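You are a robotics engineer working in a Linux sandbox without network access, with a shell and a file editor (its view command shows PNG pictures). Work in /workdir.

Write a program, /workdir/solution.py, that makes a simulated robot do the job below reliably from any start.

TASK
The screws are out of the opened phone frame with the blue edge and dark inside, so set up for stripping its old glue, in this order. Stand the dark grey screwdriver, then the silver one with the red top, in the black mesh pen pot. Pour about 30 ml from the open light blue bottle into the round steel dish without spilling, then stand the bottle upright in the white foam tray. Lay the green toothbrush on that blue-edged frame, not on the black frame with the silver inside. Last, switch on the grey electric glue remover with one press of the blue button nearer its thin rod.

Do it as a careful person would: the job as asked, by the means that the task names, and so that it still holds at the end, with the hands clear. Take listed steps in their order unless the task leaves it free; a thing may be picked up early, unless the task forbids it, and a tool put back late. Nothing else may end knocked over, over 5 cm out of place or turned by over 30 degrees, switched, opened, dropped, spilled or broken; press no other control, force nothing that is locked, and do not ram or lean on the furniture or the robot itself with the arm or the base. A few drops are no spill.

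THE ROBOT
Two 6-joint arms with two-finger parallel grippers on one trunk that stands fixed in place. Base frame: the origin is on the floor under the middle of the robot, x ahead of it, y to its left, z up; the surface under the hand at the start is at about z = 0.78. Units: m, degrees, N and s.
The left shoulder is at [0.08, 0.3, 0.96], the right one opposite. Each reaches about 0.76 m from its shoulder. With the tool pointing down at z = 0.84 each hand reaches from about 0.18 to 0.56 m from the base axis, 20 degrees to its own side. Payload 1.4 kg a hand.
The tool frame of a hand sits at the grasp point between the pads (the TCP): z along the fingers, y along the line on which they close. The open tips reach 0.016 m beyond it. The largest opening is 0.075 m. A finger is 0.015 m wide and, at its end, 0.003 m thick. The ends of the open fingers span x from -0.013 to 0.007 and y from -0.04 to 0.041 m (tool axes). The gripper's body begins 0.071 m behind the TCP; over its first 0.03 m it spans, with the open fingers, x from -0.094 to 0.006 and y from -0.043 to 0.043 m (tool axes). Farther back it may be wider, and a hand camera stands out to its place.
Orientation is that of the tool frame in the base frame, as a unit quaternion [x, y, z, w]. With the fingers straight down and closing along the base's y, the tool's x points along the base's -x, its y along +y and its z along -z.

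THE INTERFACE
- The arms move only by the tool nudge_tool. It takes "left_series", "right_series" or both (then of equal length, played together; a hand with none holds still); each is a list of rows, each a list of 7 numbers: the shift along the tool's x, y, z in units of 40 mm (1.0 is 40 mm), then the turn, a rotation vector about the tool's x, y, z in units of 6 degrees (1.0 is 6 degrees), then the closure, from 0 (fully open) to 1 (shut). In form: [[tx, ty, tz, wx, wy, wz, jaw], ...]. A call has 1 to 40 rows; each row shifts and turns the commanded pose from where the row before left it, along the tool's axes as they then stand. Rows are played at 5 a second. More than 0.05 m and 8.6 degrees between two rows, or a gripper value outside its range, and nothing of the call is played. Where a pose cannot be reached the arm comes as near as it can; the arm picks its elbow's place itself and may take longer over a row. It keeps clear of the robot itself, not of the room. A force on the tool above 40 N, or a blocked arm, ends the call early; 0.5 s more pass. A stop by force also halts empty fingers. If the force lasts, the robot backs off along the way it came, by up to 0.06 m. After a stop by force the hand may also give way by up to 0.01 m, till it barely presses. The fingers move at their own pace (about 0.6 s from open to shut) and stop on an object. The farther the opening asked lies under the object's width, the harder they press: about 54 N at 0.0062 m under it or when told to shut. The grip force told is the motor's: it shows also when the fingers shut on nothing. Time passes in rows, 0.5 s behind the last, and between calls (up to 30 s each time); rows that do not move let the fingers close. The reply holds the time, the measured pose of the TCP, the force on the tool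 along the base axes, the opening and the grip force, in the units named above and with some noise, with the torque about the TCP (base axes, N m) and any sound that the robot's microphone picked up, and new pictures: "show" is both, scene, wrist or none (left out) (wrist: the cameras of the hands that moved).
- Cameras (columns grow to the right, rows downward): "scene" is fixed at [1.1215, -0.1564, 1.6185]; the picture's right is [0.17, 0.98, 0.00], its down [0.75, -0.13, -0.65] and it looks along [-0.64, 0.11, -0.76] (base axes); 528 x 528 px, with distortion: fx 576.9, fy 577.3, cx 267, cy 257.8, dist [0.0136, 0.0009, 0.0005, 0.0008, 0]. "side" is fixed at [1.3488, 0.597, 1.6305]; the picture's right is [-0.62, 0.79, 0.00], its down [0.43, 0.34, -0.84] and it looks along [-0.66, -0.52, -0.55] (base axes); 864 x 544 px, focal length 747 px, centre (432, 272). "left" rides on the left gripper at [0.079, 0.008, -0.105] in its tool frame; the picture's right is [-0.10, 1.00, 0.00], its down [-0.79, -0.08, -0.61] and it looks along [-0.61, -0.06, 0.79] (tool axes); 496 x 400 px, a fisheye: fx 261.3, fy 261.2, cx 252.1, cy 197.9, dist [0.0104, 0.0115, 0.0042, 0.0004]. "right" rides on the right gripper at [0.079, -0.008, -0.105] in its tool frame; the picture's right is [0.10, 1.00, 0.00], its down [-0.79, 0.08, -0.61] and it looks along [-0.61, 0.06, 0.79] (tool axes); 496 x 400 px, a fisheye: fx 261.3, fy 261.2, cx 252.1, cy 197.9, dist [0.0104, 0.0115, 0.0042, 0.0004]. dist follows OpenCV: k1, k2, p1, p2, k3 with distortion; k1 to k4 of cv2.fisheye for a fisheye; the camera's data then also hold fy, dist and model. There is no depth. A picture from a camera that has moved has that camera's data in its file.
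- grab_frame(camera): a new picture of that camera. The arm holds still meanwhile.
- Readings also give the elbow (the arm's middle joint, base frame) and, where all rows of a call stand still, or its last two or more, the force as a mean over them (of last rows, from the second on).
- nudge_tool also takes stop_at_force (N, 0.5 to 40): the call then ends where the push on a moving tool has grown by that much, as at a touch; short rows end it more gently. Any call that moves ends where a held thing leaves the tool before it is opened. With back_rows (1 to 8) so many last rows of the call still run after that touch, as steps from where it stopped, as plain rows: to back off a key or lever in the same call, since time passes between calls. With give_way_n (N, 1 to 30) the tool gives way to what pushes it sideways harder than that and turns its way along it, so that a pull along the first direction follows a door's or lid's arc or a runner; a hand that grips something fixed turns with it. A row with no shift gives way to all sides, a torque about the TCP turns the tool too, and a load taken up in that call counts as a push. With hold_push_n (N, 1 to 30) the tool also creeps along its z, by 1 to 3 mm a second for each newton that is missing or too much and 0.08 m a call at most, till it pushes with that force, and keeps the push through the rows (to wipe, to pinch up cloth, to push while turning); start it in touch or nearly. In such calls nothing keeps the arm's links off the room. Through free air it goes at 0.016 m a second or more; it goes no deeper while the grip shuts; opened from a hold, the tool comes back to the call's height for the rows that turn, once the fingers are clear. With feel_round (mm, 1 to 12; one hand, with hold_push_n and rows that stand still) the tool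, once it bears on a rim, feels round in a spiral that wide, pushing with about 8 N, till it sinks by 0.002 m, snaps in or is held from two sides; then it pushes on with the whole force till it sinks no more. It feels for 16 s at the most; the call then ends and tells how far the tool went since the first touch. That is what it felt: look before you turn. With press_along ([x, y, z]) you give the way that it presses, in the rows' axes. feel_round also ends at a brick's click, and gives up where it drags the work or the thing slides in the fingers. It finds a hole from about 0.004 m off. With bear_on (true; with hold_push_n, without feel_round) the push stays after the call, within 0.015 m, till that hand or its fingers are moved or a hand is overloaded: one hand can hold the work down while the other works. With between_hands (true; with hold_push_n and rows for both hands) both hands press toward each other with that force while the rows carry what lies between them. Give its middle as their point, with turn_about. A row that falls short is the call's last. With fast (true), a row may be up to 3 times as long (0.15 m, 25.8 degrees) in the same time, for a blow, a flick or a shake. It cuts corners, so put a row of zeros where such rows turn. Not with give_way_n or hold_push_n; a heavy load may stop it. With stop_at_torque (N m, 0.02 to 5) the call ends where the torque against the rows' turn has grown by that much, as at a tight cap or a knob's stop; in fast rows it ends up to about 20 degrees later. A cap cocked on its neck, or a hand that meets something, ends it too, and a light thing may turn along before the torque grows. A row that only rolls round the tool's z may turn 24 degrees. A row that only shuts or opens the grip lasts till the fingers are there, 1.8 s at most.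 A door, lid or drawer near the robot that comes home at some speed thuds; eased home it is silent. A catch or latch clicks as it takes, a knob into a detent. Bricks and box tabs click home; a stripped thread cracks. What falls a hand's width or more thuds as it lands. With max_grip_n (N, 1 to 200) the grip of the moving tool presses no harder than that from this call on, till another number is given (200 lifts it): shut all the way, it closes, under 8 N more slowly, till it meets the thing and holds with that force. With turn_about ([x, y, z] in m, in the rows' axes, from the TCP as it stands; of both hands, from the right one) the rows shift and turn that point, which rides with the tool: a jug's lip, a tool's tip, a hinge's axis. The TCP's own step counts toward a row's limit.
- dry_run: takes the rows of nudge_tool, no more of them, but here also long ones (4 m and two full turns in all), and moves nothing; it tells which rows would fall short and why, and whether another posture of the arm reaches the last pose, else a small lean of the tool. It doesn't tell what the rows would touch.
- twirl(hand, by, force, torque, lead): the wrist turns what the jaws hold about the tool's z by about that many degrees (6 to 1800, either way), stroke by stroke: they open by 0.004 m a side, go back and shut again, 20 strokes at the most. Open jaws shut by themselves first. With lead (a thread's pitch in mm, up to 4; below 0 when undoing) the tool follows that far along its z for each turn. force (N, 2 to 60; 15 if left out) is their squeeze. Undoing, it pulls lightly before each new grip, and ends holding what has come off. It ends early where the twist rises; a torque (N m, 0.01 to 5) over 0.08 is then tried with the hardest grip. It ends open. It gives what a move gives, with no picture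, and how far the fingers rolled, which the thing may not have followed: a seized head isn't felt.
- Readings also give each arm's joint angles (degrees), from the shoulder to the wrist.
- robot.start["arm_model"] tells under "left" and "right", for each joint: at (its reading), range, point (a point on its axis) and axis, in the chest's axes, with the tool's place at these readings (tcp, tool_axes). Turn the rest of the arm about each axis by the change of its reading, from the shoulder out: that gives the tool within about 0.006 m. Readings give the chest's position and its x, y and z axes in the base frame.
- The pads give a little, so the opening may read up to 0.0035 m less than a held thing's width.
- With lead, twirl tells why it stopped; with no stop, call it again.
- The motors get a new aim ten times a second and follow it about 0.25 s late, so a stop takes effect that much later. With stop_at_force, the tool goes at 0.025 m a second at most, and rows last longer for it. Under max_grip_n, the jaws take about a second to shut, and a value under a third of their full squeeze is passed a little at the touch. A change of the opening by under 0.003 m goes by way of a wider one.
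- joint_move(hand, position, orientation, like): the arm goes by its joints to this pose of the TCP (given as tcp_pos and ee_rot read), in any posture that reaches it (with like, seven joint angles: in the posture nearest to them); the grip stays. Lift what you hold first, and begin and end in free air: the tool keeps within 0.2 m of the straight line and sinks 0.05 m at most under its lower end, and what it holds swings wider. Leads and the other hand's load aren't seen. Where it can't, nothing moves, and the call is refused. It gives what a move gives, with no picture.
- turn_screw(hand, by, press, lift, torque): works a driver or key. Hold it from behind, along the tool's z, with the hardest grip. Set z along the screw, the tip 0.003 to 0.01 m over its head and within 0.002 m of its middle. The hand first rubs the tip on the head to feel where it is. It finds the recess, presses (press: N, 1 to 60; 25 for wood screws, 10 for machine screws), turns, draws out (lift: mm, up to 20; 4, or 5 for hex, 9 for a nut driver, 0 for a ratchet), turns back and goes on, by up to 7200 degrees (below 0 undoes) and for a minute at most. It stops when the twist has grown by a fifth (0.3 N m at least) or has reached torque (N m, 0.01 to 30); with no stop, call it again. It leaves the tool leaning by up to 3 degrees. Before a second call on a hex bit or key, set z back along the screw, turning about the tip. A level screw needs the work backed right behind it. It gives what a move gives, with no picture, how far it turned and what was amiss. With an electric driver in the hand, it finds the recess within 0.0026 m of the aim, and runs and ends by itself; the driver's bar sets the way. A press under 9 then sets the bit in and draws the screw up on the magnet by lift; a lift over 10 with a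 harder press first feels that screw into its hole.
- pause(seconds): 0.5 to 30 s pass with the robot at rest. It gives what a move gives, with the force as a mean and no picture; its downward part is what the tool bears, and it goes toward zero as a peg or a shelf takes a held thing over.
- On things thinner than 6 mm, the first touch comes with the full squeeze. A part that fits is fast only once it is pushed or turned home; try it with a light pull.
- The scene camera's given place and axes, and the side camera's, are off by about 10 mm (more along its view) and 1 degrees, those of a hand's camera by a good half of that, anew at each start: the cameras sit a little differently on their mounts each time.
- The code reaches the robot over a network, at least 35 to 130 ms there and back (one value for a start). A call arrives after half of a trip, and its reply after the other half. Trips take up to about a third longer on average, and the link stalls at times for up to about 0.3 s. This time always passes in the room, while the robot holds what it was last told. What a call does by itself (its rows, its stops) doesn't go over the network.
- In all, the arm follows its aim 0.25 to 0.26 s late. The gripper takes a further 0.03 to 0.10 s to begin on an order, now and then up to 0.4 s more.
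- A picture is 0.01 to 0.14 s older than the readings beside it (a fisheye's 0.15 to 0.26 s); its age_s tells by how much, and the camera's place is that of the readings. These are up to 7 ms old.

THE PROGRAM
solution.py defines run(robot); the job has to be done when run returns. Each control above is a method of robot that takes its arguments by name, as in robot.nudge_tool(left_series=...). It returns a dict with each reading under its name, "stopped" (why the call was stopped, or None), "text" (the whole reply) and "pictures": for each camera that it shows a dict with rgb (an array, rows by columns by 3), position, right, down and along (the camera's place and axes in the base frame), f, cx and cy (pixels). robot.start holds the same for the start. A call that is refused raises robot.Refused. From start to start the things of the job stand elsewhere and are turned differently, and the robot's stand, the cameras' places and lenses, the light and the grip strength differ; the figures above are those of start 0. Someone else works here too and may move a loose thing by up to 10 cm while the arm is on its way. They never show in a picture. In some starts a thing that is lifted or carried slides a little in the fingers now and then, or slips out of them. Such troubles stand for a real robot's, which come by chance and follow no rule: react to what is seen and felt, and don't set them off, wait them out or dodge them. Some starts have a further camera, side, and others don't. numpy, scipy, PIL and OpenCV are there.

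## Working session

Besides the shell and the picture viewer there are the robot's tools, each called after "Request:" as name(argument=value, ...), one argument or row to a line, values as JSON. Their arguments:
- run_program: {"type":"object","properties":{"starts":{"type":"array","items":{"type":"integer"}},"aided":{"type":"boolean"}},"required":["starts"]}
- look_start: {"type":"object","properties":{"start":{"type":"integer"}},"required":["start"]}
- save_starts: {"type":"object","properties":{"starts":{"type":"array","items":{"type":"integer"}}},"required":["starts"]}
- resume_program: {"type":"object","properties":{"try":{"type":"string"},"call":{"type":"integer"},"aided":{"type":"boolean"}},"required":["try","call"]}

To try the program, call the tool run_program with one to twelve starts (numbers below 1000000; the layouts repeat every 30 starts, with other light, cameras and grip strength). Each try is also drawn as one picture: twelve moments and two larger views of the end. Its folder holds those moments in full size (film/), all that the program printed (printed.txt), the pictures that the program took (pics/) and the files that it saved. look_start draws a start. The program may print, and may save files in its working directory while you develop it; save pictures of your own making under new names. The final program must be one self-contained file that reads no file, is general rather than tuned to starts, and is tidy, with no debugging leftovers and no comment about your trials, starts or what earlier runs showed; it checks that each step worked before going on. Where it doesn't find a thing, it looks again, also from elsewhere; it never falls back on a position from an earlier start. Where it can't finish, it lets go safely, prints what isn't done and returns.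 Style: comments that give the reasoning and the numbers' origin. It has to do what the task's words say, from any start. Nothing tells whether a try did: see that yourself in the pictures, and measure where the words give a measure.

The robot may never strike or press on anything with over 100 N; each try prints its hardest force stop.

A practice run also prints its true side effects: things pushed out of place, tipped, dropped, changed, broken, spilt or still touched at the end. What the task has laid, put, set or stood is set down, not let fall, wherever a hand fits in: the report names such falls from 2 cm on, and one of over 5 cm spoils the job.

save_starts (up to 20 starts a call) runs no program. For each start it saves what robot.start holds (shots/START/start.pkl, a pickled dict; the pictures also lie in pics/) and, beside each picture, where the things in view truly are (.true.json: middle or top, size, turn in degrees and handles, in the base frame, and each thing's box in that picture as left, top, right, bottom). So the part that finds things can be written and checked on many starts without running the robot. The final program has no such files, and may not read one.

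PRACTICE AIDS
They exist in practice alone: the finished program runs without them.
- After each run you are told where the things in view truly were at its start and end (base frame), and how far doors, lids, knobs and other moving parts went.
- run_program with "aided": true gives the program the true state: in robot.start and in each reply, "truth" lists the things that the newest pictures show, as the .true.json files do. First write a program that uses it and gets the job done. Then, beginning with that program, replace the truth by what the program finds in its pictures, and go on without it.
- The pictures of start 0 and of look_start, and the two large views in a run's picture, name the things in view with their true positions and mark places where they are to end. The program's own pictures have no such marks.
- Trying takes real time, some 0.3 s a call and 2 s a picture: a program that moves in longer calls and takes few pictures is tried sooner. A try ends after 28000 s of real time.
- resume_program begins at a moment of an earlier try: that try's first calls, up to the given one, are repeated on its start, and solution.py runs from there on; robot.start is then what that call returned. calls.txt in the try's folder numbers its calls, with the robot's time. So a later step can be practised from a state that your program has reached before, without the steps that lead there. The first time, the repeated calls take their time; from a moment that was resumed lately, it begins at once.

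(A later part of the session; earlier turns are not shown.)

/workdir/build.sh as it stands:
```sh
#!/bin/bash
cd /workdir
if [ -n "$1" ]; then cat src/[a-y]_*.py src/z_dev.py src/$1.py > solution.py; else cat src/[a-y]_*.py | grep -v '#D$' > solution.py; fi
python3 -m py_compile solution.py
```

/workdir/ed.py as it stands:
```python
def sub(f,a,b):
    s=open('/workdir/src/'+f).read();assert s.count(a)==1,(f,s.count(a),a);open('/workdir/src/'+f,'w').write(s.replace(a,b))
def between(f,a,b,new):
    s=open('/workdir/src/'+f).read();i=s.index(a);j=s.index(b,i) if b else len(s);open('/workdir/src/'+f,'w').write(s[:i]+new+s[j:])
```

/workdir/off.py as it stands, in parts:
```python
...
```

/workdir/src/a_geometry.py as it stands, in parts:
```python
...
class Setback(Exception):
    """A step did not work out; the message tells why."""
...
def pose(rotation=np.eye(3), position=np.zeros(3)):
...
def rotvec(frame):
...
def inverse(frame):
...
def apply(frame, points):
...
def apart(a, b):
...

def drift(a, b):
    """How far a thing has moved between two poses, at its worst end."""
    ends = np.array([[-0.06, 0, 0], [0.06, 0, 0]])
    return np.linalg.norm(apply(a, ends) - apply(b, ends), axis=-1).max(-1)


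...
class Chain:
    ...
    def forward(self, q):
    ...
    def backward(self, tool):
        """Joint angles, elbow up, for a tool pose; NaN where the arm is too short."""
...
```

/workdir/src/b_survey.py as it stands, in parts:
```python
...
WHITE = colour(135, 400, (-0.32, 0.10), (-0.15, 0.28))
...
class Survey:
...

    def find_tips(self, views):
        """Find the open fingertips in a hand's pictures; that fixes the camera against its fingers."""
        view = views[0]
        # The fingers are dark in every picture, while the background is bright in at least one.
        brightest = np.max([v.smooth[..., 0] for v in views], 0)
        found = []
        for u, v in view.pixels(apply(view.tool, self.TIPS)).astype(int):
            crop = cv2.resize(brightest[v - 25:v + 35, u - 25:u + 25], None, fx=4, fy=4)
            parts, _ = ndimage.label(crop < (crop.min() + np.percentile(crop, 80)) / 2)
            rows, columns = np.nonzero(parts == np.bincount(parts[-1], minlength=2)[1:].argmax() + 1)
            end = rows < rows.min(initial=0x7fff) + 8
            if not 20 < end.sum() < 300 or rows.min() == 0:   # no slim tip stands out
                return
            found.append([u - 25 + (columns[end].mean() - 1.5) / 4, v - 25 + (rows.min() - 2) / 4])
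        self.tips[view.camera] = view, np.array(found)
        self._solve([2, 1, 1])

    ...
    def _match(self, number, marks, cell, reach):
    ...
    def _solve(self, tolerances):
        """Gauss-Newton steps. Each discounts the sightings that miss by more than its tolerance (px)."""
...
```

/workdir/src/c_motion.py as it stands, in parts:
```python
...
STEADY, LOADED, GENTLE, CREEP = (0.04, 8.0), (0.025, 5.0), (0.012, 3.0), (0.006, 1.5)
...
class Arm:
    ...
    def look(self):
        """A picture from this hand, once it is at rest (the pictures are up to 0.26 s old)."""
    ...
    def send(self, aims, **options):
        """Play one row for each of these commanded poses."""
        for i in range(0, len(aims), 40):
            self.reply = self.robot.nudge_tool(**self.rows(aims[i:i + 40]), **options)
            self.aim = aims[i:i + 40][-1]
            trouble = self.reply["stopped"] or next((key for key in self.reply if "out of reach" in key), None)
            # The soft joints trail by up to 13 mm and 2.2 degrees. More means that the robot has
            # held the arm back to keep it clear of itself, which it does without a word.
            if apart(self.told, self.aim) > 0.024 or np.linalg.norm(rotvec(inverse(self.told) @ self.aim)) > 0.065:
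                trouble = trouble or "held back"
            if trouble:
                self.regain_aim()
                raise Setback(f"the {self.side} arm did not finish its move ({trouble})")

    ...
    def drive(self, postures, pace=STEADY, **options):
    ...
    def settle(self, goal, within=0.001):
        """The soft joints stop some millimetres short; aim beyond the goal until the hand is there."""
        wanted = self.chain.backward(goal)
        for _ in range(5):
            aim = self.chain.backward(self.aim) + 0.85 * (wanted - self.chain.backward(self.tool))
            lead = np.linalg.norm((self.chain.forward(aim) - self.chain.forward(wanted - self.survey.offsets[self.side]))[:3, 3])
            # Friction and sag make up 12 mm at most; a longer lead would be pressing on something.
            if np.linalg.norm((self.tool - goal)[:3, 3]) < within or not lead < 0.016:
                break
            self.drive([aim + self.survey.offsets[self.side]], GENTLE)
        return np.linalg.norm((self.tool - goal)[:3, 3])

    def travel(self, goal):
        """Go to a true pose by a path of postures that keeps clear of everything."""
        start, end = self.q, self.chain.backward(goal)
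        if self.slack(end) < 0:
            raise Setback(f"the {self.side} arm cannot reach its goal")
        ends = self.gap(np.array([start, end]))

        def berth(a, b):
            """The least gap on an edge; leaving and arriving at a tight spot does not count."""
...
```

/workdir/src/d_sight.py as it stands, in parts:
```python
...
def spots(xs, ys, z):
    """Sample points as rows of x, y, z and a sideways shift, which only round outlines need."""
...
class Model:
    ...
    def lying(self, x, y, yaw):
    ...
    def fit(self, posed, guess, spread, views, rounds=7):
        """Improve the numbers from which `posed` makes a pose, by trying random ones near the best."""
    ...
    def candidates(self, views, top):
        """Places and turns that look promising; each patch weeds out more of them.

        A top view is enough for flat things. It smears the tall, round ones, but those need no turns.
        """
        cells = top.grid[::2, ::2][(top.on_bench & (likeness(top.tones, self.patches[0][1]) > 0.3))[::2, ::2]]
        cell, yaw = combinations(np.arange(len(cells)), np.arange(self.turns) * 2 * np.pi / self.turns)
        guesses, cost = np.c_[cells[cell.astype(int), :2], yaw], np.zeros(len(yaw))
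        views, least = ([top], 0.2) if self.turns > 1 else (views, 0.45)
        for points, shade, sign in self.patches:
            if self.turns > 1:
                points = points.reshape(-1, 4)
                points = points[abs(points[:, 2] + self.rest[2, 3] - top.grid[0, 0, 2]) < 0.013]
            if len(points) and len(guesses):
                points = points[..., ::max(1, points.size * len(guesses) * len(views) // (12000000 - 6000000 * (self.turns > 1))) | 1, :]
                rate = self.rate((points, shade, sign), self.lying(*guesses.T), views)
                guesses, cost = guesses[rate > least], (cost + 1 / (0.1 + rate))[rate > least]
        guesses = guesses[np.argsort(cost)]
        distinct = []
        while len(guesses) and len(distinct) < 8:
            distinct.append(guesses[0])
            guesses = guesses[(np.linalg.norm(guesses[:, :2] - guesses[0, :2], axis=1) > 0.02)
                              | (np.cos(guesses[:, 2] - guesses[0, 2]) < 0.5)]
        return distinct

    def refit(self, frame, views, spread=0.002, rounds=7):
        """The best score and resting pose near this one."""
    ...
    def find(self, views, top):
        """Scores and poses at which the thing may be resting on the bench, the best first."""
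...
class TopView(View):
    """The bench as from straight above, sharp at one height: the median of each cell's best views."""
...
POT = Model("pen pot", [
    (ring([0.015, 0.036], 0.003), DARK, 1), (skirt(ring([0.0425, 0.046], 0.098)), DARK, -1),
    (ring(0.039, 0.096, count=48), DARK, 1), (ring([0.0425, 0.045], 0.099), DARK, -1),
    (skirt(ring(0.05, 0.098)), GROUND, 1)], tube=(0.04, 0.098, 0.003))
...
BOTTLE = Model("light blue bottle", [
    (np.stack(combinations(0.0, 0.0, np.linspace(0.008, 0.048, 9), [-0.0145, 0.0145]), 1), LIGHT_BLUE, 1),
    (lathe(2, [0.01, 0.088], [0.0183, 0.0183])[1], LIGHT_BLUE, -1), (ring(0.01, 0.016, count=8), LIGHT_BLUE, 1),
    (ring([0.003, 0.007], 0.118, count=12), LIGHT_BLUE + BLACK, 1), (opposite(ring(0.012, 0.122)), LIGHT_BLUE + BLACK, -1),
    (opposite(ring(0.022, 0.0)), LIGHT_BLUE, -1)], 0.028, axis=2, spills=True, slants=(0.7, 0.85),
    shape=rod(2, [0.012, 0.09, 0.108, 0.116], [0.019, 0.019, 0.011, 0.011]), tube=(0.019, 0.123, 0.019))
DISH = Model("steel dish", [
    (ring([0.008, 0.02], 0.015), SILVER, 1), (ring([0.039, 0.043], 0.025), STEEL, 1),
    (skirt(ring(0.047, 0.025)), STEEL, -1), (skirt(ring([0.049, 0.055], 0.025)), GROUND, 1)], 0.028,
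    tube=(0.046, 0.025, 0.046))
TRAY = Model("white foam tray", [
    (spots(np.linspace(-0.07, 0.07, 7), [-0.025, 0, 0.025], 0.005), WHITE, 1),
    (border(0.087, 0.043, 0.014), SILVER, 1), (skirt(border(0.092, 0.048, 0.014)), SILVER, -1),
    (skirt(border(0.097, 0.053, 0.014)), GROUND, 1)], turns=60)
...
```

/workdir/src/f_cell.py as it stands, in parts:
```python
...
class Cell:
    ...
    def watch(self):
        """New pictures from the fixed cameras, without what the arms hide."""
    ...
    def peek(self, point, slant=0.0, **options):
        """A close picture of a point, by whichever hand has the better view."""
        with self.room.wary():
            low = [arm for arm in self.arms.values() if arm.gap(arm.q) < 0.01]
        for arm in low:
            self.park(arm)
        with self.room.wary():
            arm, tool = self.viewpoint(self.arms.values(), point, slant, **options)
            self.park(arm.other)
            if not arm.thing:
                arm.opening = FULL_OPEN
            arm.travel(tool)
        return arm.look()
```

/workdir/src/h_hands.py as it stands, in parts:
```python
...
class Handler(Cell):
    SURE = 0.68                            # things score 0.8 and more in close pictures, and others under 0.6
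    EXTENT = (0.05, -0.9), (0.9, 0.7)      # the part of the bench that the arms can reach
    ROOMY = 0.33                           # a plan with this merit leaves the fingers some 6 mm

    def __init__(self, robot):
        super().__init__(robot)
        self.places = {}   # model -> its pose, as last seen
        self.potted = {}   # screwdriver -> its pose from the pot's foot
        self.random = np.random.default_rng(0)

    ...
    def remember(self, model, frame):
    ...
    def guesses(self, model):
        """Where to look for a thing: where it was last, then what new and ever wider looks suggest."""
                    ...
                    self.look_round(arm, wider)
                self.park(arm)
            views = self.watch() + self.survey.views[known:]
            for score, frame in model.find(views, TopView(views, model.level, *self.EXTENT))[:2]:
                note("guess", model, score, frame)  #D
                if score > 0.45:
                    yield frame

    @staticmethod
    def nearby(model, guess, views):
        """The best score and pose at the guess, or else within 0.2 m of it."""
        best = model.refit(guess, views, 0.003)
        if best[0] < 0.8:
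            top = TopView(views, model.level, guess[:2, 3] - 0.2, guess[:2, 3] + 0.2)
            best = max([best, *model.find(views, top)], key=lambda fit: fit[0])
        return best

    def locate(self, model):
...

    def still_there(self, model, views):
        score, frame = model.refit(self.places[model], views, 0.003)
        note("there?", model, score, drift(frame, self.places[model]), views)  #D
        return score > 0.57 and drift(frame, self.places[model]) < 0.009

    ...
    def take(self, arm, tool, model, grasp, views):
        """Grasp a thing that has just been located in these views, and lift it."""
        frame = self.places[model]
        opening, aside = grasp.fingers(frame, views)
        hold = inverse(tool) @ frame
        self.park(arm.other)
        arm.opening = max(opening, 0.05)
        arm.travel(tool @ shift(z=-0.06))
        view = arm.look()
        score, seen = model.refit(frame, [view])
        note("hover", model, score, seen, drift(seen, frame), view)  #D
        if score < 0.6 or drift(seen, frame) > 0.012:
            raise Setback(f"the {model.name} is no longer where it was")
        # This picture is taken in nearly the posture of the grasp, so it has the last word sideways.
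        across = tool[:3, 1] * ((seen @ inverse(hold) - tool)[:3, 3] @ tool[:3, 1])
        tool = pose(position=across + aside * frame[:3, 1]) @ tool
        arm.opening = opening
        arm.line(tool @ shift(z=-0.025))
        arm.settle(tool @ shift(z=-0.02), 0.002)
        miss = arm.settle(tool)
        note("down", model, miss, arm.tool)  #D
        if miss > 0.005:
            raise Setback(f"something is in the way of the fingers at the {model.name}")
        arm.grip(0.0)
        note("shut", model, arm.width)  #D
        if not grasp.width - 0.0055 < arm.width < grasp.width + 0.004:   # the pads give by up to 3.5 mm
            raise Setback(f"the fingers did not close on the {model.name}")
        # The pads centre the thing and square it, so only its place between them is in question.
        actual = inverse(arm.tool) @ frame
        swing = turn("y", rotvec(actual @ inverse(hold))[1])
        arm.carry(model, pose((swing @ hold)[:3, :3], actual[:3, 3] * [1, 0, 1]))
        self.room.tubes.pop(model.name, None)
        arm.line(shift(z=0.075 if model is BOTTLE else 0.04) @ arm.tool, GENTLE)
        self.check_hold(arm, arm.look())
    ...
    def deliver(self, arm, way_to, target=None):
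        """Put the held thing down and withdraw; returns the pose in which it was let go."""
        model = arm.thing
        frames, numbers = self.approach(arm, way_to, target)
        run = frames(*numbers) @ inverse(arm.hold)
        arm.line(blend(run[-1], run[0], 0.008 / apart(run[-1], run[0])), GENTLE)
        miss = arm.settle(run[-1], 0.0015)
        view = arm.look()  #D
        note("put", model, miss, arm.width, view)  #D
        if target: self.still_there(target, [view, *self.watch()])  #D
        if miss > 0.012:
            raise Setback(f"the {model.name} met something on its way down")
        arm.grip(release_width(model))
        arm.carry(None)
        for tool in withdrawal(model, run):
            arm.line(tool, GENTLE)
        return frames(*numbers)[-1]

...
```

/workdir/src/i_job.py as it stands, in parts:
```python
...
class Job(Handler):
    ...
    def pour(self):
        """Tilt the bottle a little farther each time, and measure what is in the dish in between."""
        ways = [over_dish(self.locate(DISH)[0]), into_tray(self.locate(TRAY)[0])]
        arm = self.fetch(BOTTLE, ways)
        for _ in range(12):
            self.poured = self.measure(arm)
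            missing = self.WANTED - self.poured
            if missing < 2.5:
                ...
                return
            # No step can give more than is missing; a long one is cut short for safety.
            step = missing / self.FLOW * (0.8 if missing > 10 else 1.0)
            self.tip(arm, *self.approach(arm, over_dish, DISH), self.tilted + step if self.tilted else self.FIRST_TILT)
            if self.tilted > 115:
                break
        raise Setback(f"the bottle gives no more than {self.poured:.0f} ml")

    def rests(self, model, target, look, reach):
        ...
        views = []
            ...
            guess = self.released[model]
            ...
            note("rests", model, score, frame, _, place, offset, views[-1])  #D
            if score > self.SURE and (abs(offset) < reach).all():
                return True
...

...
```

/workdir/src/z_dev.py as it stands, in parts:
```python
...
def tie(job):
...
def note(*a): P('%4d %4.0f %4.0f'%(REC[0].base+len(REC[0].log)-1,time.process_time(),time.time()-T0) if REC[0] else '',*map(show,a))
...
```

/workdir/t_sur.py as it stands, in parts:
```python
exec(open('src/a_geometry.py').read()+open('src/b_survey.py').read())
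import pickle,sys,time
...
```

```bash
cd /workdir; cat > /tmp/e1.py <<'E'
from ed import *
sub('src/b_survey.py','''    def find_tips(self, views):''','''    def tie(self, view):
        """Improve the calibration with a picture taken in the course of the work; it makes no new marks."""
        self.views.append(view)
        self._match(len(self.views) - 1, range(len(self.marks)), cell=0.0013, reach=14)
        self._solve([8, 4, 2, 1])
        return view

    def find_tips(self, views):''')
sub('src/f_cell.py','''            arm.travel(tool)
        return arm.look()''','''            arm.travel(tool)
        return self.survey.tie(arm.look())''')
sub('src/d_sight.py','''        views, least = ([top], 0.2) if self.turns > 1 else (views, 0.45)
        for points, shade, sign in self.patches:
            if self.turns > 1:
                points = points.reshape(-1, 4)
                points = points[abs(points[:, 2] + self.rest[2, 3] - top.grid[0, 0, 2]) < 0.013]
            if len(points) and len(guesses):
                points = points[..., ::max(1, points.size * len(guesses) * len(views) // (12000000 - 6000000 * (self.turns > 1))) | 1, :]
                rate = self.rate((points, shade, sign), self.lying(*guesses.T), views)
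''','''        flat = self.turns > 1
        views, least, budget = ([top], 0.2, 6e6) if flat else (views, 0.45, 12e6)
        for points, shade, sign in self.patches:
            if flat:
                points = points.reshape(-1, 4)
                points = points[abs(points[:, 2] + self.rest[2, 3] - top.grid[0, 0, 2]) < 0.013]
            if len(points) and len(guesses):
                # While there are many guesses, some of the points will do. An odd stride takes both sides.
                stride = int(points.size * len(guesses) * len(views) / budget) | 1
                rate = self.rate((points[..., ::stride, :], shade, sign), self.lying(*guesses.T), views)
''')
sub('src/d_sight.py','''    (spots(np.linspace(-0.07, 0.07, 7), [-0.025, 0, 0.025], 0.005), WHITE, 1),
''','''    *((spots(xs, [-0.025, 0, 0.025], 0.005), WHITE, 1) for xs in ([-0.04, 0, 0.04], [-0.072, -0.06], [0.06, 0.072])),
''')
sub('src/h_hands.py','''    SURE = 0.68                            # things score 0.8 and more in close pictures, and others under 0.6
''','''    SURE, FAIR = 0.8, 0.7                  # things score 0.85 and more in close pictures, look-alikes under 0.8
''')
between('src/h_hands.py','    @staticmethod\n    def nearby','    def still_there','''    def nearby(self, model, guess, views):
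        """The best score and pose at the guess, or else within 0.2 m of it."""
        best = model.refit(guess, views, 0.003)
        if best[0] < self.SURE:
            top = TopView(views, model.level, guess[:2, 3] - 0.2, guess[:2, 3] + 0.2)
            best = max([best, *model.find(views, top)], key=lambda fit: fit[0])
        return best

    def inspect(self, model, guess):
        """A thing's score and pose in two new close pictures of the guess, and those pictures."""
        middle, views = apply(guess, model.shape[:, :3]).mean(0), []
        if model.tube:
            self.room.tubes["guess"] = guess[:2, 3], *model.tube
        for slant in model.slants:
            views.append(self.peek(middle, slant, far=0.25 if model in (POT, BOTTLE) else 0.19, avoid=views))
        self.room.tubes.pop("guess", None)
        score, frame = self.nearby(model, guess, views)
        note("locate", model, score, frame, views)  #D
        # A find off to the side does not count: half of it may be out of sight.
        return score * (apart(frame, guess) < 0.02), frame, views

    def locate(self, model):
        """Where a thing is now, and the close pictures that show it."""
        def inspections():
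            for guess in self.guesses(model):
                for _ in range(3):
                    score, frame, views = self.inspect(model, guess)
                    yield score, frame, views
                    # It may have been moved, perhaps between the two pictures.
                    score, guess = self.nearby(model, guess, views[-1:] + self.watch())
                    note("moved?", model, score, guess)  #D
                    if score < 0.6:
                        break
                    self.remember(model, guess)

        best = 0, None
        for score, frame, views in inspections():
            if score > self.SURE:
                break
            best = max(best, (score, frame), key=lambda fit: fit[0])
        else:   # in poor light a fair likeness has to do, if there is no better one on the whole bench
            score, frame, views = self.inspect(model, best[1]) if best[0] > self.FAIR else (0, None, None)
        if score < self.FAIR:
            raise Setback(f"the {model.name} is not to be found")
        self.remember(model, frame)
        return frame, views

''')
sub('src/h_hands.py','''        score, seen = model.refit(frame, [view])
        note("hover", model, score, seen, drift(seen, frame), view)  #D
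        if score < 0.6 or drift(seen, frame) > 0.012:
            raise Setback(f"the {model.name} is no longer where it was")
        # This picture is taken in nearly the posture of the grasp, so it has the last word sideways.
        across = tool[:3, 1] * ((seen @ inverse(hold) - tool)[:3, 3] @ tool[:3, 1])
        tool = pose(position=across + aside * frame[:3, 1]) @ tool
''','''        score, seen = model.refit(frame, [view], 0.004)
        note("hover", model, score, seen, drift(seen, frame), view)  #D
        for tall in (POT, BOTTLE, DISH): tall is model or note("near", tall, apart(tool, self.places[tall]), tall.score(self.places[tall][None], [view, *self.watch()])[0]) if apart(tool, self.places[tall]) < 0.3 else 0  #D
        if score < 0.6 or drift(seen, frame) > 0.015:
            raise Setback(f"the {model.name} is no longer where it was")
        # This picture is taken in nearly the posture of the grasp, so it has the last word sideways.
        # Along its line of sight it is good to 3 mm only.
        error = (seen @ inverse(hold) - tool)[:3, 3]
        across = tool[:3, 1] * (error @ tool[:3, 1])
        along = (error - across) * (1 - 0.003 / max(np.linalg.norm(error - across), 0.003))
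        frame = pose(position=across + along) @ frame
        tool = pose(position=across + along + aside * frame[:3, 1]) @ tool
''')
sub('src/h_hands.py','''        if miss > 0.012:
            raise Setback(f"the {model.name} met something on its way down")''','''        # The last millimetres may be missing because it has touched down already.
        if miss > 0.018:
            raise Setback(f"the {model.name} met something on its way down")''')
between('src/c_motion.py','        wanted = self.chain.backward(goal)\n        for _ in range(5):','    def travel','''        wanted, offsets = self.chain.backward(goal), self.survey.offsets[self.side]
        for _ in range(5):
            aim = self.chain.backward(self.aim) + 0.85 * (wanted - self.chain.backward(self.tool))
            # Friction and sag make up 13 mm and 2.2 degrees at most; a longer lead would be pressing on something.
            if apart(self.tool, goal) < within or np.isnan(aim).any() or not alike(self.chain.forward(aim), self.told, 0.019, 0.05):
                break
            self.drive([aim + offsets], GENTLE)
        return apart(self.tool, goal)

''')
sub('src/c_motion.py','''            if apart(self.told, self.aim) > 0.024 or np.linalg.norm(rotvec(inverse(self.told) @ self.aim)) > 0.065:''','''            if not alike(self.told, self.aim, 0.024, 0.065):''')
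sub('src/a_geometry.py','''def drift(a, b):''','''def alike(a, b, distance, angle):
    return apart(a, b) < distance and np.linalg.norm(rotvec(inverse(a) @ b)) < angle


def drift(a, b):''')
sub('src/i_job.py','if score > self.SURE and (abs','if score > self.FAIR and (abs')
sub('src/i_job.py','''            if self.tilted > 115:
                break
''','')
sub('src/i_job.py','''                return
            # No step''','''                return
            # A bottle that holds enough has begun to run by 90 degrees, and is empty at 110.
            if (self.tilted or 0) > (110 if self.poured > 5 else 90):
                break
            # No step''')
E
python3 /tmp/e1.py 2>&1 || PYTHONPATH=. python3 /tmp/e1.py; ./build.sh z_full; python3 t_all.py all TRAY DISH 2>&1 | tail -10
```

```text
Traceback (most recent call last):
  File "/tmp/e1.py", line 2, in <module>
    sub('src/b_survey.py','''    def find_tips(self, views):''','''    def tie(self, view):
    ~~~^^^^^^^^^^^^^^^^^^^^^^^^^^^^^^^^^^^^^^^^^^^^^^^^^^^^^^^^^^^^^^^^^^^^^^^^^^^^^^^^^^^^
  File "/workdir/ed.py", line 2, in sub
    s=open('/workdir/src/'+f).read();assert s.count(a)==1,(f,s.count(a),a);open('/workdir/src/'+f,'w').write(s.replace(a,b))
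      ~~~~^^^^^^^^^^^^^^^^^^^
FileNotFoundError: [Errno 2] No such file or directory: '/workdir/src/src/b_survey.py'
0 white  0.83/0.00 2s | steel  0.90/0.00 2s
9 white  0.88/0.00 2s | steel  0.90/0.00 2s
23 white  0.81/0.76 2s | steel  0.89/0.75 2s
13 white  0.83/0.00 2s | steel  0.87/0.75 2s
19 white  0.88/0.00 2s | steel  0.92/0.00 2s
1 white  0.78/0.00 2s | steel  0.85/0.00 2s
15 white  0.74/0.00 2s | steel  0.85/0.74 2s
2 white  0.82/0.59 2s | steel  0.88/0.00 2s
5 white  0.74/0.00 2s | steel  0.88/0.00 2sTraceback (most recent call last):
  File "/tmp/e1.py", line 2, in <module>
    sub('src/b_survey.py','''    def find_tips(self, views):''','''    def tie(self, view):
    ~~~^^^^^^^^^^^^^^^^^^^^^^^^^^^^^^^^^^^^^^^^^^^^^^^^^^^^^^^^^^^^^^^^^^^^^^^^^^^^^^^^^^^^
            """Improve the calibration with a picture taken in the course of the work; it makes no new marks."""
            ^^^^^^^^^^^^^^^^^^^^^^^^^^^^^^^^^^^^^^^^^^^^^^^^^^^^^^^^^^^^^^^^^^^^^^^^^^^^^^^^^^^^^^^^^^^^^^^^^^^^
    ...<4 lines>...
    
    
        def find_tips(self, views):''')
        ^^^^^^^^^^^^^^^^^^^^^^^^^^^^^^^
  File "/workdir/ed.py", line 2, in sub
    s=open('/workdir/src/'+f).read();assert s.count(a)==1,(f,s.count(a),a);open('/workdir/src/'+f,'w').write(s.replace(a,b))
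      ~~~~^^^^^^^^^^^^^^^^^^^
FileNotFoundError: [Errno 2] No such file or directory: '/workdir/src/src/b_survey.py'
```

```bash
cd /workdir; sed -i "s#'src/#'#" /tmp/e1.py; PYTHONPATH=. python3 /tmp/e1.py; ./build.sh z_full; python3 t_all.py all TRAY DISH 2>&1 | tail -10; python3 t_all.py scene TRAY 2>&1 | tail -10
```

```text
0 white  0.87/0.00 2s | steel  0.90/0.00 2s
9 white  0.91/0.00 2s | steel  0.90/0.00 2s
23 white  0.96/0.00 2s | steel  0.89/0.75 2s
13 white  0.87/0.00 2s | steel  0.87/0.75 2s
19 white  0.89/0.00 2s | steel  0.92/0.00 2s
1 white  0.82/0.00 2s | steel  0.85/0.00 2s
15 white  0.88/0.00 2s | steel  0.85/0.74 2s
2 white  0.86/0.00 2s | steel  0.88/0.00 2s
5 white  0.87/0.00 1s | steel  0.88/0.00 2s
0 white  0.97/0.00 1s
9 white  0.97/0.00 1s
23 white  0.97/0.00 1s
13 white  0.97/0.00 1s
19 white  0.97/0.00 1s
1 white  0.97/0.00 1s
15 white  0.91/0.00 2s
2 white  0.97/0.00 1s
5 white  0.96/0.00 1s
```

```bash
cd /workdir; PYTHONPATH=. python3 - <<'E'
from ed import *
sub('h_hands.py','''        note("shut", model, arm.width)  #D
''','''        note("shut", model, arm.width, arm.look())  #D
''')
E
./build.sh z_full; cat mock.py | head -30
```

```text
"""kinematic stand-in for planning tests (no pictures beyond the start's)"""
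import pickle,copy,numpy as np,rp
class Mock:
    class Refused(Exception): pass
    def __init__(s,n,g):
        s.g=g;s.start=pickle.load(open(f'/workdir/shots/{n}/start.pkl','rb'));s.r=dict(s.start);s.trace=[]
        s.ch={k:g['Chain'](s.start,k) for k in ('left','right')}
    def nudge_tool(s,**k):
        g=s.g;R=g['Rotation'];r=dict(s.r)
        for side in('left','right'):
            if side+'_series' not in k: continue
            T=g['pose'](R.from_quat(r[side+'_ee_rot']).as_matrix(),r[side+'_tcp_pos'])
            for row in k[side+'_series']:
                row=np.array(row);assert np.linalg.norm(row[:3])<=1.25 and np.linalg.norm(row[3:6])<=8.6/6
                T=T@g['twist'](np.r_[np.radians(row[3:6]*6),row[:3]*.04]);s.trace.append((side,s.ch[side].backward(T)))
            r[side+'_tcp_pos']=T[:3,3];r[side+'_ee_rot']=R.from_matrix(T[:3,:3]).as_quat();r[side+'_grip_width']=.075*(1-row[6])
            r[side+'_joint angles']=np.insert(np.degrees(s.ch[side].backward(T)),2,0)
        r["stopped"]=None;s.r=r;return r
```

Request:
run_program(
  starts=[3,4,6,7,8,10,11,12,14,16,17,18],
  aided=true,
)

```text
start 3: the program did not end by itself; ended at 83 s after 36 calls; force stops 0; side effects: none; picture: runs/024_start3/film.png
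truly, at the start (base frame, m): grey precision screwdriver middle [0.395, 0.164, 0.787], turned 125.0 degrees; pen pot middle [0.391, 0.036, 0.829], turned -45.0 degrees; silver precision screwdriver middle [0.486, 0.262, 0.786], turned -148.0 degrees; alcohol bottle middle [0.614, -0.279, 0.841], turned 88.0 degrees; steel screw dish middle [0.64, -0.17, 0.792], turned -90.0 degrees; foam screen tray top [0.72, -0.32, 0.784], turned -90.0 degrees; cleaning toothbrush middle [0.528, 0.168, 0.786], turned -56.0 degrees; blue phone frame middle [0.448, -0.13, 0.786], turned -123.0 degrees; glue remover power button middle [0.454, -0.221, 0.807], slid to -0.0 (shut 0.0, open 0.002); glue remover speed button middle [0.413, -0.223, 0.807], slid to -0.0 (shut 0.0, open 0.002); electric glue remover middle [0.421, -0.223, 0.794], turned 3.0 degrees; black phone frame middle [0.433, -0.394, 0.784], turned -90.0 degrees; screen glue tube middle [0.517, 0.316, 0.79], turned -138.0 degrees; peeled screen film middle [0.511, -0.313, 0.78], its own corners [[0.436, -0.267, 0.78], [0.428, -0.333, 0.78], [0.588, -0.365, 0.78], [0.591, -0.293, 0.781]], 100% lying open; phone middle [0.445, 0.41, 0.784], turned -82.0 degrees; glue remover rod middle [0.524, -0.217, 0.794], turned to 0.0 degrees (shut 0.0, open 360.0)
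truly, at the end (base frame, m): grey precision screwdriver middle [0.395, 0.164, 0.787], turned 125.0 degrees; pen pot middle [0.391, 0.036, 0.829], turned -45.0 degrees; silver precision screwdriver middle [0.486, 0.262, 0.786], turned -148.0 degrees; alcohol bottle middle [0.614, -0.279, 0.841], turned 88.0 degrees; steel screw dish middle [0.64, -0.17, 0.792], turned -90.0 degrees; foam screen tray top [0.72, -0.32, 0.784], turned -90.0 degrees; cleaning toothbrush middle [0.528, 0.168, 0.786], turned -56.0 degrees; blue phone frame middle [0.448, -0.13, 0.786], turned -123.0 degrees; contact cleaner spray button middle [0.446, -0.497, 1.021], slid to -0.0 (shut 0.0, open 0.002); glue remover speed button middle [0.413, -0.223, 0.807], slid to -0.0 (shut 0.0, open 0.002); contact cleaner can middle [0.446, -0.497, 0.896], turned 154.0 degrees; electric glue remover middle [0.421, -0.223, 0.794], turned 3.0 degrees; black phone frame middle [0.433, -0.394, 0.784], turned -90.0 degrees; phone middle [0.445, 0.41, 0.784], turned -82.0 degrees; peeled screen film middle [0.511, -0.313, 0.78], its own corners [[0.436, -0.267, 0.78], [0.428, -0.333, 0.78], [0.588, -0.365, 0.78], [0.591, -0.293, 0.781]], 100% lying open; work mat middle [0.461, -0.142, 0.781], turned -90.0 degrees
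truly, parts that move: glue remover power button slides from 0 (shut) to 2 (open) mm: -0 at the start, -0 to -0 on the way, -0 at the end; glue remover speed button slides from 0 (shut) to 2 (open) mm: -0 at the start, -0 to -0 on the way, -0 at the end; glue remover rod turns from 0 (shut) to 360 (open) degrees: 0 at the start, 0 to 0 on the way, 0 at the end; contact cleaner spray button slides from 0 (shut) to 2 (open) mm: -0 at the start, -0 to -0 on the way, -0 at the end; grey screwdriver swivel top turns from 0 (shut) to 360 (open) degrees: -0 at the start, -0 to -0 on the way, -0 at the end; screen heater dial turns from 0 (shut) to 180 (open) degrees: 0 at the start, 0 to 0 on the way, 0 at the end; silver screwdriver swivel top turns from 0 (shut) to 360 (open) degrees: -0 at the start, -0 to -0 on the way, -0 at the end; tweezers spring leg turns from 0 (shut) to 3 (open) degrees: -0 at the start, -0 to -0 on the way, -0 at the end
Done: get to know the bench

start 4: the program did not end by itself; ended at 83 s after 36 calls; force stops 0; side effects: none; picture: runs/024_start4/film.png
truly, at the start (base frame, m): grey precision screwdriver middle [0.395, 0.164, 0.787], turned 125.0 degrees; pen pot middle [0.493, 0.009, 0.829], turned 177.0 degrees; silver precision screwdriver middle [0.486, 0.262, 0.786], turned -148.0 degrees; alcohol bottle middle [0.624, -0.26, 0.841], turned -180.0 degrees; steel screw dish middle [0.64, -0.17, 0.792], turned -90.0 degrees; foam screen tray top [0.72, -0.32, 0.784], turned -90.0 degrees; cleaning toothbrush middle [0.528, 0.168, 0.786], turned -56.0 degrees; blue phone frame middle [0.448, -0.13, 0.786], turned -123.0 degrees; glue remover power button middle [0.454, -0.221, 0.807], slid to -0.0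 (shut 0.0, open 0.002); glue remover speed button middle [0.413, -0.223, 0.807], slid to -0.0 (shut 0.0, open 0.002); electric glue remover middle [0.421, -0.223, 0.794], turned 3.0 degrees; black phone frame middle [0.433, -0.394, 0.784], turned -90.0 degrees; screen glue tube middle [0.517, 0.316, 0.79], turned -138.0 degrees; peeled screen film middle [0.511, -0.313, 0.78], its own corners [[0.436, -0.267, 0.78], [0.428, -0.333, 0.78], [0.588, -0.365, 0.78], [0.591, -0.293, 0.781]], 100% lying open; phone middle [0.445, 0.41, 0.784], turned -82.0 degrees; silver screwdriver swivel top middle [0.544, 0.297, 0.789], turned to -0.0 degrees (shut 0.0, open 360.0)
truly, at the end (base frame, m): grey precision screwdriver middle [0.395, 0.164, 0.787], turned 125.0 degrees; pen pot middle [0.493, 0.009, 0.829], turned 177.0 degrees; silver precision screwdriver middle [0.486, 0.262, 0.786], turned -148.0 degrees; alcohol bottle middle [0.624, -0.26, 0.841], turned -180.0 degrees; steel screw dish middle [0.64, -0.17, 0.792], turned -90.0 degrees; foam screen tray top [0.72, -0.32, 0.784], turned -90.0 degrees; cleaning toothbrush middle [0.528, 0.168, 0.786], turned -56.0 degrees; blue phone frame middle [0.448, -0.13, 0.786], turned -123.0 degrees; contact cleaner spray button middle [0.446, -0.497, 1.021], slid to -0.0 (shut 0.0, open 0.002); glue remover speed button middle [0.413, -0.223, 0.807], slid to -0.0 (shut 0.0, open 0.002); contact cleaner can middle [0.446, -0.497, 0.896], turned 154.0 degrees; electric glue remover middle [0.421, -0.223, 0.794], turned 3.0 degrees; black phone frame middle [0.433, -0.394, 0.784], turned -90.0 degrees; phone middle [0.445, 0.41, 0.784], turned -82.0 degrees; grey screwdriver swivel top middle [0.429, 0.115, 0.789], turned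 to -0.0 degrees (shut 0.0, open 360.0); screen glue tube middle [0.517, 0.316, 0.79], turned -138.0 degrees
truly, parts that move: glue remover power button slides from 0 (shut) to 2 (open) mm: -0 at the start, -0 to -0 on the way, -0 at the end; glue remover speed button slides from 0 (shut) to 2 (open) mm: -0 at the start, -0 to -0 on the way, -0 at the end; silver screwdriver swivel top turns from 0 (shut) to 360 (open) degrees: -0 at the start, -0 to -0 on the way, -0 at the end; glue remover rod turns from 0 (shut) to 360 (open) degrees: 0 at the start, 0 to 0 on the way, 0 at the end; contact cleaner spray button slides from 0 (shut) to 2 (open) mm: -0 at the start, -0 to -0 on the way, -0 at the end; grey screwdriver swivel top turns from 0 (shut) to 360 (open) degrees: -0 at the start, -0 to -0 on the way, -0 at the end; screen heater dial turns from 0 (shut) to 180 (open) degrees: 0 at the start, 0 to 0 on the way, 0 at the end; screen heater switch turns from -9 (shut) to 9 (open) degrees: -9 at the start, -9 to -9 on the way, -9 at the end
Done: get to know the bench

start 6: the program ran to its end; ended at 1133 s after 473 calls; force stops 0; side effects: none; picture: runs/024_start6/film.png
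truly, at the start (base frame, m): grey precision screwdriver middle [0.395, 0.164, 0.787], turned 125.0 degrees; pen pot middle [0.461, 0.011, 0.829], turned 180.0 degrees; silver precision screwdriver middle [0.486, 0.262, 0.786], turned -148.0 degrees; alcohol bottle middle [0.636, -0.313, 0.841], turned 82.0 degrees; steel screw dish middle [0.64, -0.17, 0.792], turned -90.0 degrees; foam screen tray top [0.72, -0.32, 0.784], turned -90.0 degrees; cleaning toothbrush middle [0.528, 0.168, 0.786], turned -56.0 degrees; blue phone frame middle [0.448, -0.13, 0.786], turned -123.0 degrees; glue remover power button middle [0.454, -0.221, 0.807], slid to -0.0 (shut 0.0, open 0.002); glue remover speed button middle [0.413, -0.223, 0.807], slid to -0.0 (shut 0.0, open 0.002); electric glue remover middle [0.421, -0.223, 0.794], turned 3.0 degrees; black phone frame middle [0.433, -0.394, 0.784], turned -90.0 degrees; screen glue tube middle [0.517, 0.316, 0.79], turned -138.0 degrees; phone middle [0.445, 0.41, 0.784], turned -82.0 degrees; peeled screen film middle [0.511, -0.313, 0.78], its own corners [[0.436, -0.267, 0.78], [0.428, -0.333, 0.78], [0.588, -0.365, 0.78], [0.591, -0.293, 0.781]], 100% lying open; silver screwdriver swivel top middle [0.544, 0.297, 0.789], turned to -0.0 degrees (shut 0.0, open 360.0)
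truly, at the end (base frame, m): grey precision screwdriver middle [0.465, 0.019, 0.83], turned 111.0 degrees; pen pot middle [0.461, 0.011, 0.829], turned -180.0 degrees; silver precision screwdriver middle [0.45, 0.001, 0.838], turned 126.0 degrees; alcohol bottle middle [0.73, -0.345, 0.845], turned 98.0 degrees; steel screw dish middle [0.64, -0.17, 0.792], turned -90.0 degrees; foam screen tray top [0.72, -0.32, 0.784], turned -90.0 degrees; cleaning toothbrush middle [0.528, 0.168, 0.786], turned -56.0 degrees; blue phone frame middle [0.448, -0.13, 0.786], turned -123.0 degrees; glue remover power button middle [0.454, -0.221, 0.807], slid to -0.0 (shut 0.0, open 0.002); contact cleaner spray button middle [0.446, -0.497, 1.021], slid to -0.0 (shut 0.0, open 0.002); contact cleaner can middle [0.446, -0.497, 0.896], turned 154.0 degrees; glue remover speed button middle [0.413, -0.223, 0.807], slid to -0.0 (shut 0.0, open 0.002); electric glue remover middle [0.421, -0.223, 0.794], turned 3.0 degrees; black phone frame middle [0.433, -0.394, 0.784], turned -90.0 degrees; phone middle [0.445, 0.41, 0.784], turned -82.0 degrees; screen glue tube middle [0.514, 0.319, 0.79], turned -140.0 degrees
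truly, parts that move: glue remover power button slides from 0 (shut) to 2 (open) mm: -0 at the start, -0 to -0 on the way, -0 at the end; glue remover speed button slides from 0 (shut) to 2 (open) mm: -0 at the start, -0 to -0 on the way, -0 at the end; silver screwdriver swivel top turns from 0 (shut) to 360 (open) degrees: -0 at the start, -1.8 to -0 on the way, -1.8 at the end; glue remover rod turns from 0 (shut) to 360 (open) degrees: 0 at the start, 0 to 0 on the way, 0 at the end; contact cleaner spray button slides from 0 (shut) to 2 (open) mm: -0 at the start, -0 to -0 on the way, -0 at the end; grey screwdriver swivel top turns from 0 (shut) to 360 (open) degrees: -0 at the start, -0 to 8.7 on the way, 8.7 at the end; screen heater dial turns from 0 (shut) to 180 (open) degrees: 0 at the start, 0 to 0 on the way, 0 at the end; screen heater switch turns from -9 (shut) to 9 (open) degrees: -9 at the start, -9 to -9 on the way, -9 at the end
Done: get to know the bench
Done: find the things
Could not stand the dark grey screwdriver in the pen pot: something is in the way of the fingers at the dark grey screwdriver.
Could not stand the dark grey screwdriver in the pen pot: something is in the way of the fingers at the dark grey screwdriver.
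Could not stand the dark grey screwdriver in the pen pot: something is in the way of the fingers at the dark grey screwdriver.
Done: stand the dark grey screwdriver in the pen pot
Could not stand the silver screwdriver in the pen pot: something is in the way of the fingers at the silver screwdriver.
Could not stand the silver screwdriver in the pen pot: something is in the way of the fingers at the silver screwdriver.
Done: stand the silver screwdriver in the pen pot
Could not pour 30 ml into the steel dish: something is in the way of the fingers at the light blue bottle.
The dish holds about 31 ml.
Done: pour 30 ml into the steel dish
Done: stand the bottle in the foam tray
Could not lay the toothbrush on the blue-edged frame: something is in the way of the fingers at the green toothbrush.
Could not lay the toothbrush on the blue-edged frame: something is in the way of the fingers at the green toothbrush.
Could not lay the toothbrush on the blue-edged frame: something is in the way of the fingers at the green toothbrush.
Could not lay the toothbrush on the blue-edged frame: something is in the way of the fingers at the green toothbrush.
Could not lay the toothbrush on the blue-edged frame: something is in the way of the fingers at the green toothbrush.
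Not done: lay the toothbrush on the blue-edged frame
Not done: switch on the glue remover

start 7: the program did not end by itself; ended at 92 s after 36 calls; force stops 0; side effects: none; picture: runs/024_start7/film.png
truly, at the start (base frame, m): grey precision screwdriver middle [0.395, 0.164, 0.787], turned 125.0 degrees; pen pot middle [0.384, 0.047, 0.829], turned 98.0 degrees; silver precision screwdriver middle [0.486, 0.262, 0.786], turned -148.0 degrees; alcohol bottle middle [0.631, -0.287, 0.841], turned -166.0 degrees; steel screw dish middle [0.64, -0.17, 0.792], turned -90.0 degrees; foam screen tray top [0.72, -0.32, 0.784], turned -90.0 degrees; cleaning toothbrush middle [0.528, 0.168, 0.786], turned -56.0 degrees; blue phone frame middle [0.448, -0.13, 0.786], turned -123.0 degrees; glue remover power button middle [0.454, -0.221, 0.807], slid to -0.0 (shut 0.0, open 0.002); glue remover speed button middle [0.413, -0.223, 0.807], slid to -0.0 (shut 0.0, open 0.002); electric glue remover middle [0.421, -0.223, 0.794], turned 3.0 degrees; black phone frame middle [0.433, -0.394, 0.784], turned -90.0 degrees; screen glue tube middle [0.517, 0.316, 0.79], turned -138.0 degrees; peeled screen film middle [0.511, -0.313, 0.78], its own corners [[0.436, -0.267, 0.78], [0.428, -0.333, 0.78], [0.588, -0.365, 0.78], [0.591, -0.293, 0.781]], 100% lying open; phone middle [0.445, 0.41, 0.784], turned -82.0 degrees; glue remover rod middle [0.524, -0.217, 0.794], turned to 0.0 degrees (shut 0.0, open 360.0)
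truly, at the end (base frame, m): grey precision screwdriver middle [0.395, 0.164, 0.787], turned 125.0 degrees; pen pot middle [0.384, 0.047, 0.829], turned 98.0 degrees; silver precision screwdriver middle [0.486, 0.262, 0.786], turned -148.0 degrees; alcohol bottle middle [0.631, -0.287, 0.841], turned -166.0 degrees; steel screw dish middle [0.64, -0.17, 0.792], turned -90.0 degrees; foam screen tray top [0.72, -0.32, 0.784], turned -90.0 degrees; cleaning toothbrush middle [0.528, 0.168, 0.786], turned -56.0 degrees; blue phone frame middle [0.448, -0.13, 0.786], turned -123.0 degrees; glue remover power button middle [0.454, -0.221, 0.807], slid to -0.0 (shut 0.0, open 0.002); contact cleaner spray button middle [0.446, -0.497, 1.021], slid to -0.0 (shut 0.0, open 0.002); glue remover speed button middle [0.413, -0.223, 0.807], slid to -0.0 (shut 0.0, open 0.002); contact cleaner can middle [0.446, -0.497, 0.896], turned 154.0 degrees; electric glue remover middle [0.421, -0.223, 0.794], turned 3.0 degrees; black phone frame middle [0.433, -0.394, 0.784], turned -90.0 degrees; phone middle [0.445, 0.41, 0.784], turned -82.0 degrees; grey screwdriver swivel top middle [0.429, 0.115, 0.789], turned to -0.0 degrees (shut 0.0, open 360.0)
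truly, parts that move: glue remover power button slides from 0 (shut) to 2 (open) mm: -0 at the start, -0 to -0 on the way, -0 at the end; glue remover speed button slides from 0 (shut) to 2 (open) mm: -0 at the start, -0 to -0 on the way, -0 at the end; glue remover rod turns from 0 (shut) to 360 (open) degrees: 0 at the start, 0 to 0 on the way, 0 at the end; contact cleaner spray button slides from 0 (shut) to 2 (open) mm: -0 at the start, -0 to -0 on the way, -0 at the end; grey screwdriver swivel top turns from 0 (shut) to 360 (open) degrees: -0 at the start, -0 to -0 on the way, -0 at the end; screen heater dial turns from 0 (shut) to 180 (open) degrees: 0 at the start, 0 to 0 on the way, 0 at the end; screen heater switch turns from -9 (shut) to 9 (open) degrees: -9 at the start, -9 to -9 on the way, -9 at the end; silver screwdriver swivel top turns from 0 (shut) to 360 (open) degrees: -0 at the start, -0 to -0 on the way, -0 at the end
Done: get to know the bench

start 8: the program did not end by itself; ended at 88 s after 36 calls; force stops 0; side effects: none; picture: runs/024_start8/film.png
truly, at the start (base frame, m): grey precision screwdriver middle [0.395, 0.164, 0.787], turned 125.0 degrees; pen pot middle [0.466, 0.009, 0.829], turned 8.0 degrees; silver precision screwdriver middle [0.486, 0.262, 0.786], turned -148.0 degrees; alcohol bottle middle [0.614, -0.291, 0.841], turned 3.0 degrees; steel screw dish middle [0.64, -0.17, 0.792], turned -90.0 degrees; foam screen tray top [0.72, -0.32, 0.784], turned -90.0 degrees; cleaning toothbrush middle [0.528, 0.168, 0.786], turned -56.0 degrees; blue phone frame middle [0.448, -0.13, 0.786], turned -123.0 degrees; glue remover power button middle [0.454, -0.221, 0.807], slid to -0.0 (shut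 0.0, open 0.002); glue remover speed button middle [0.413, -0.223, 0.807], slid to -0.0 (shut 0.0, open 0.002); electric glue remover middle [0.421, -0.223, 0.794], turned 3.0 degrees; black phone frame middle [0.433, -0.394, 0.784], turned -90.0 degrees; screen glue tube middle [0.517, 0.316, 0.79], turned -138.0 degrees; phone middle [0.445, 0.41, 0.784], turned -82.0 degrees; peeled screen film middle [0.511, -0.313, 0.78], its own corners [[0.436, -0.267, 0.78], [0.428, -0.333, 0.78], [0.588, -0.365, 0.78], [0.591, -0.293, 0.781]], 100% lying open; silver screwdriver swivel top middle [0.544, 0.297, 0.789], turned to -0.0 degrees (shut 0.0, open 360.0)
truly, at the end (base frame, m): grey precision screwdriver middle [0.395, 0.164, 0.787], turned 125.0 degrees; pen pot middle [0.466, 0.009, 0.829], turned 8.0 degrees; silver precision screwdriver middle [0.486, 0.262, 0.786], turned -148.0 degrees; alcohol bottle middle [0.614, -0.291, 0.841], turned 3.0 degrees; steel screw dish middle [0.64, -0.17, 0.792], turned -90.0 degrees; foam screen tray top [0.72, -0.32, 0.784], turned -90.0 degrees; cleaning toothbrush middle [0.528, 0.168, 0.786], turned -56.0 degrees; blue phone frame middle [0.448, -0.13, 0.786], turned -123.0 degrees; glue remover power button middle [0.454, -0.221, 0.807], slid to -0.0 (shut 0.0, open 0.002); contact cleaner spray button middle [0.446, -0.497, 1.021], slid to -0.0 (shut 0.0, open 0.002); contact cleaner can middle [0.446, -0.497, 0.896], turned 154.0 degrees; glue remover speed button middle [0.413, -0.223, 0.807], slid to -0.0 (shut 0.0, open 0.002); electric glue remover middle [0.421, -0.223, 0.794], turned 3.0 degrees; phone middle [0.445, 0.41, 0.784], turned -82.0 degrees; black phone frame middle [0.433, -0.394, 0.784], turned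 -90.0 degrees; grey screwdriver swivel top middle [0.429, 0.115, 0.789], turned to -0.0 degrees (shut 0.0, open 360.0)
truly, parts that move: glue remover power button slides from 0 (shut) to 2 (open) mm: -0 at the start, -0 to -0 on the way, -0 at the end; glue remover speed button slides from 0 (shut) to 2 (open) mm: -0 at the start, -0 to -0 on the way, -0 at the end; silver screwdriver swivel top turns from 0 (shut) to 360 (open) degrees: -0 at the start, -0 to -0 on the way, -0 at the end; glue remover rod turns from 0 (shut) to 360 (open) degrees: 0 at the start, 0 to 0 on the way, 0 at the end; contact cleaner spray button slides from 0 (shut) to 2 (open) mm: -0 at the start, -0 to -0 on the way, -0 at the end; grey screwdriver swivel top turns from 0 (shut) to 360 (open) degrees: -0 at the start, -0 to -0 on the way, -0 at the end; screen heater switch turns from -9 (shut) to 9 (open) degrees: -9 at the start, -9 to -9 on the way, -9 at the end; tweezers spring leg turns from 0 (shut) to 3 (open) degrees: -0 at the start, -0 to -0 on the way, -0 at the end
Done: get to know the bench

start 10: the program did not end by itself; ended at 118 s after 36 calls; force stops 0; side effects: none; picture: runs/024_start10/film.png
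truly, at the start (base frame, m): grey precision screwdriver middle [0.395, 0.214, 0.787], turned 125.0 degrees; pen pot middle [0.464, 0.07, 0.829], turned 83.0 degrees; silver precision screwdriver middle [0.486, 0.312, 0.786], turned -148.0 degrees; alcohol bottle middle [0.602, -0.368, 0.841], turned -2.0 degrees; steel screw dish middle [0.64, -0.12, 0.792], turned -90.0 degrees; foam screen tray top [0.72, -0.27, 0.784], turned -90.0 degrees; cleaning toothbrush middle [0.528, 0.218, 0.786], turned -56.0 degrees; blue phone frame middle [0.448, -0.08, 0.786], turned -123.0 degrees; glue remover power button middle [0.454, -0.171, 0.807], slid to -0.0 (shut 0.0, open 0.002); black phone frame middle [0.433, -0.344, 0.784], turned -90.0 degrees; glue remover speed button middle [0.413, -0.173, 0.807], slid to -0.0 (shut 0.0, open 0.002); contact cleaner can middle [0.446, -0.447, 0.896], turned 154.0 degrees; electric glue remover middle [0.421, -0.173, 0.794], turned 3.0 degrees; peeled screen film middle [0.511, -0.263, 0.78], its own corners [[0.436, -0.217, 0.78], [0.428, -0.283, 0.78], [0.588, -0.315, 0.78], [0.591, -0.243, 0.781]], 100% lying open; grey screwdriver swivel top middle [0.429, 0.165, 0.789], turned to -0.0 degrees (shut 0.0, open 360.0); screen glue tube middle [0.517, 0.366, 0.79], turned -138.0 degrees
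truly, at the end (base frame, m): grey precision screwdriver middle [0.395, 0.214, 0.787], turned 125.0 degrees; pen pot middle [0.464, 0.07, 0.829], turned 83.0 degrees; silver precision screwdriver middle [0.486, 0.312, 0.786], turned -148.0 degrees; alcohol bottle middle [0.602, -0.368, 0.841], turned -2.0 degrees; steel screw dish middle [0.64, -0.12, 0.792], turned -90.0 degrees; foam screen tray top [0.72, -0.27, 0.784], turned -90.0 degrees; cleaning toothbrush middle [0.528, 0.218, 0.786], turned -56.0 degrees; blue phone frame middle [0.448, -0.08, 0.786], turned -123.0 degrees; glue remover power button middle [0.454, -0.171, 0.807], slid to -0.0 (shut 0.0, open 0.002); contact cleaner spray button middle [0.446, -0.447, 1.021], slid to -0.0 (shut 0.0, open 0.002); contact cleaner can middle [0.446, -0.447, 0.896], turned 154.0 degrees; glue remover speed button middle [0.413, -0.173, 0.807], slid to -0.0 (shut 0.0, open 0.002); black phone frame middle [0.433, -0.344, 0.784], turned -90.0 degrees; electric glue remover middle [0.421, -0.173, 0.794], turned 3.0 degrees; grey screwdriver swivel top middle [0.429, 0.165, 0.789], turned to -0.0 degrees (shut 0.0, open 360.0); phone middle [0.445, 0.46, 0.784], turned -82.0 degrees
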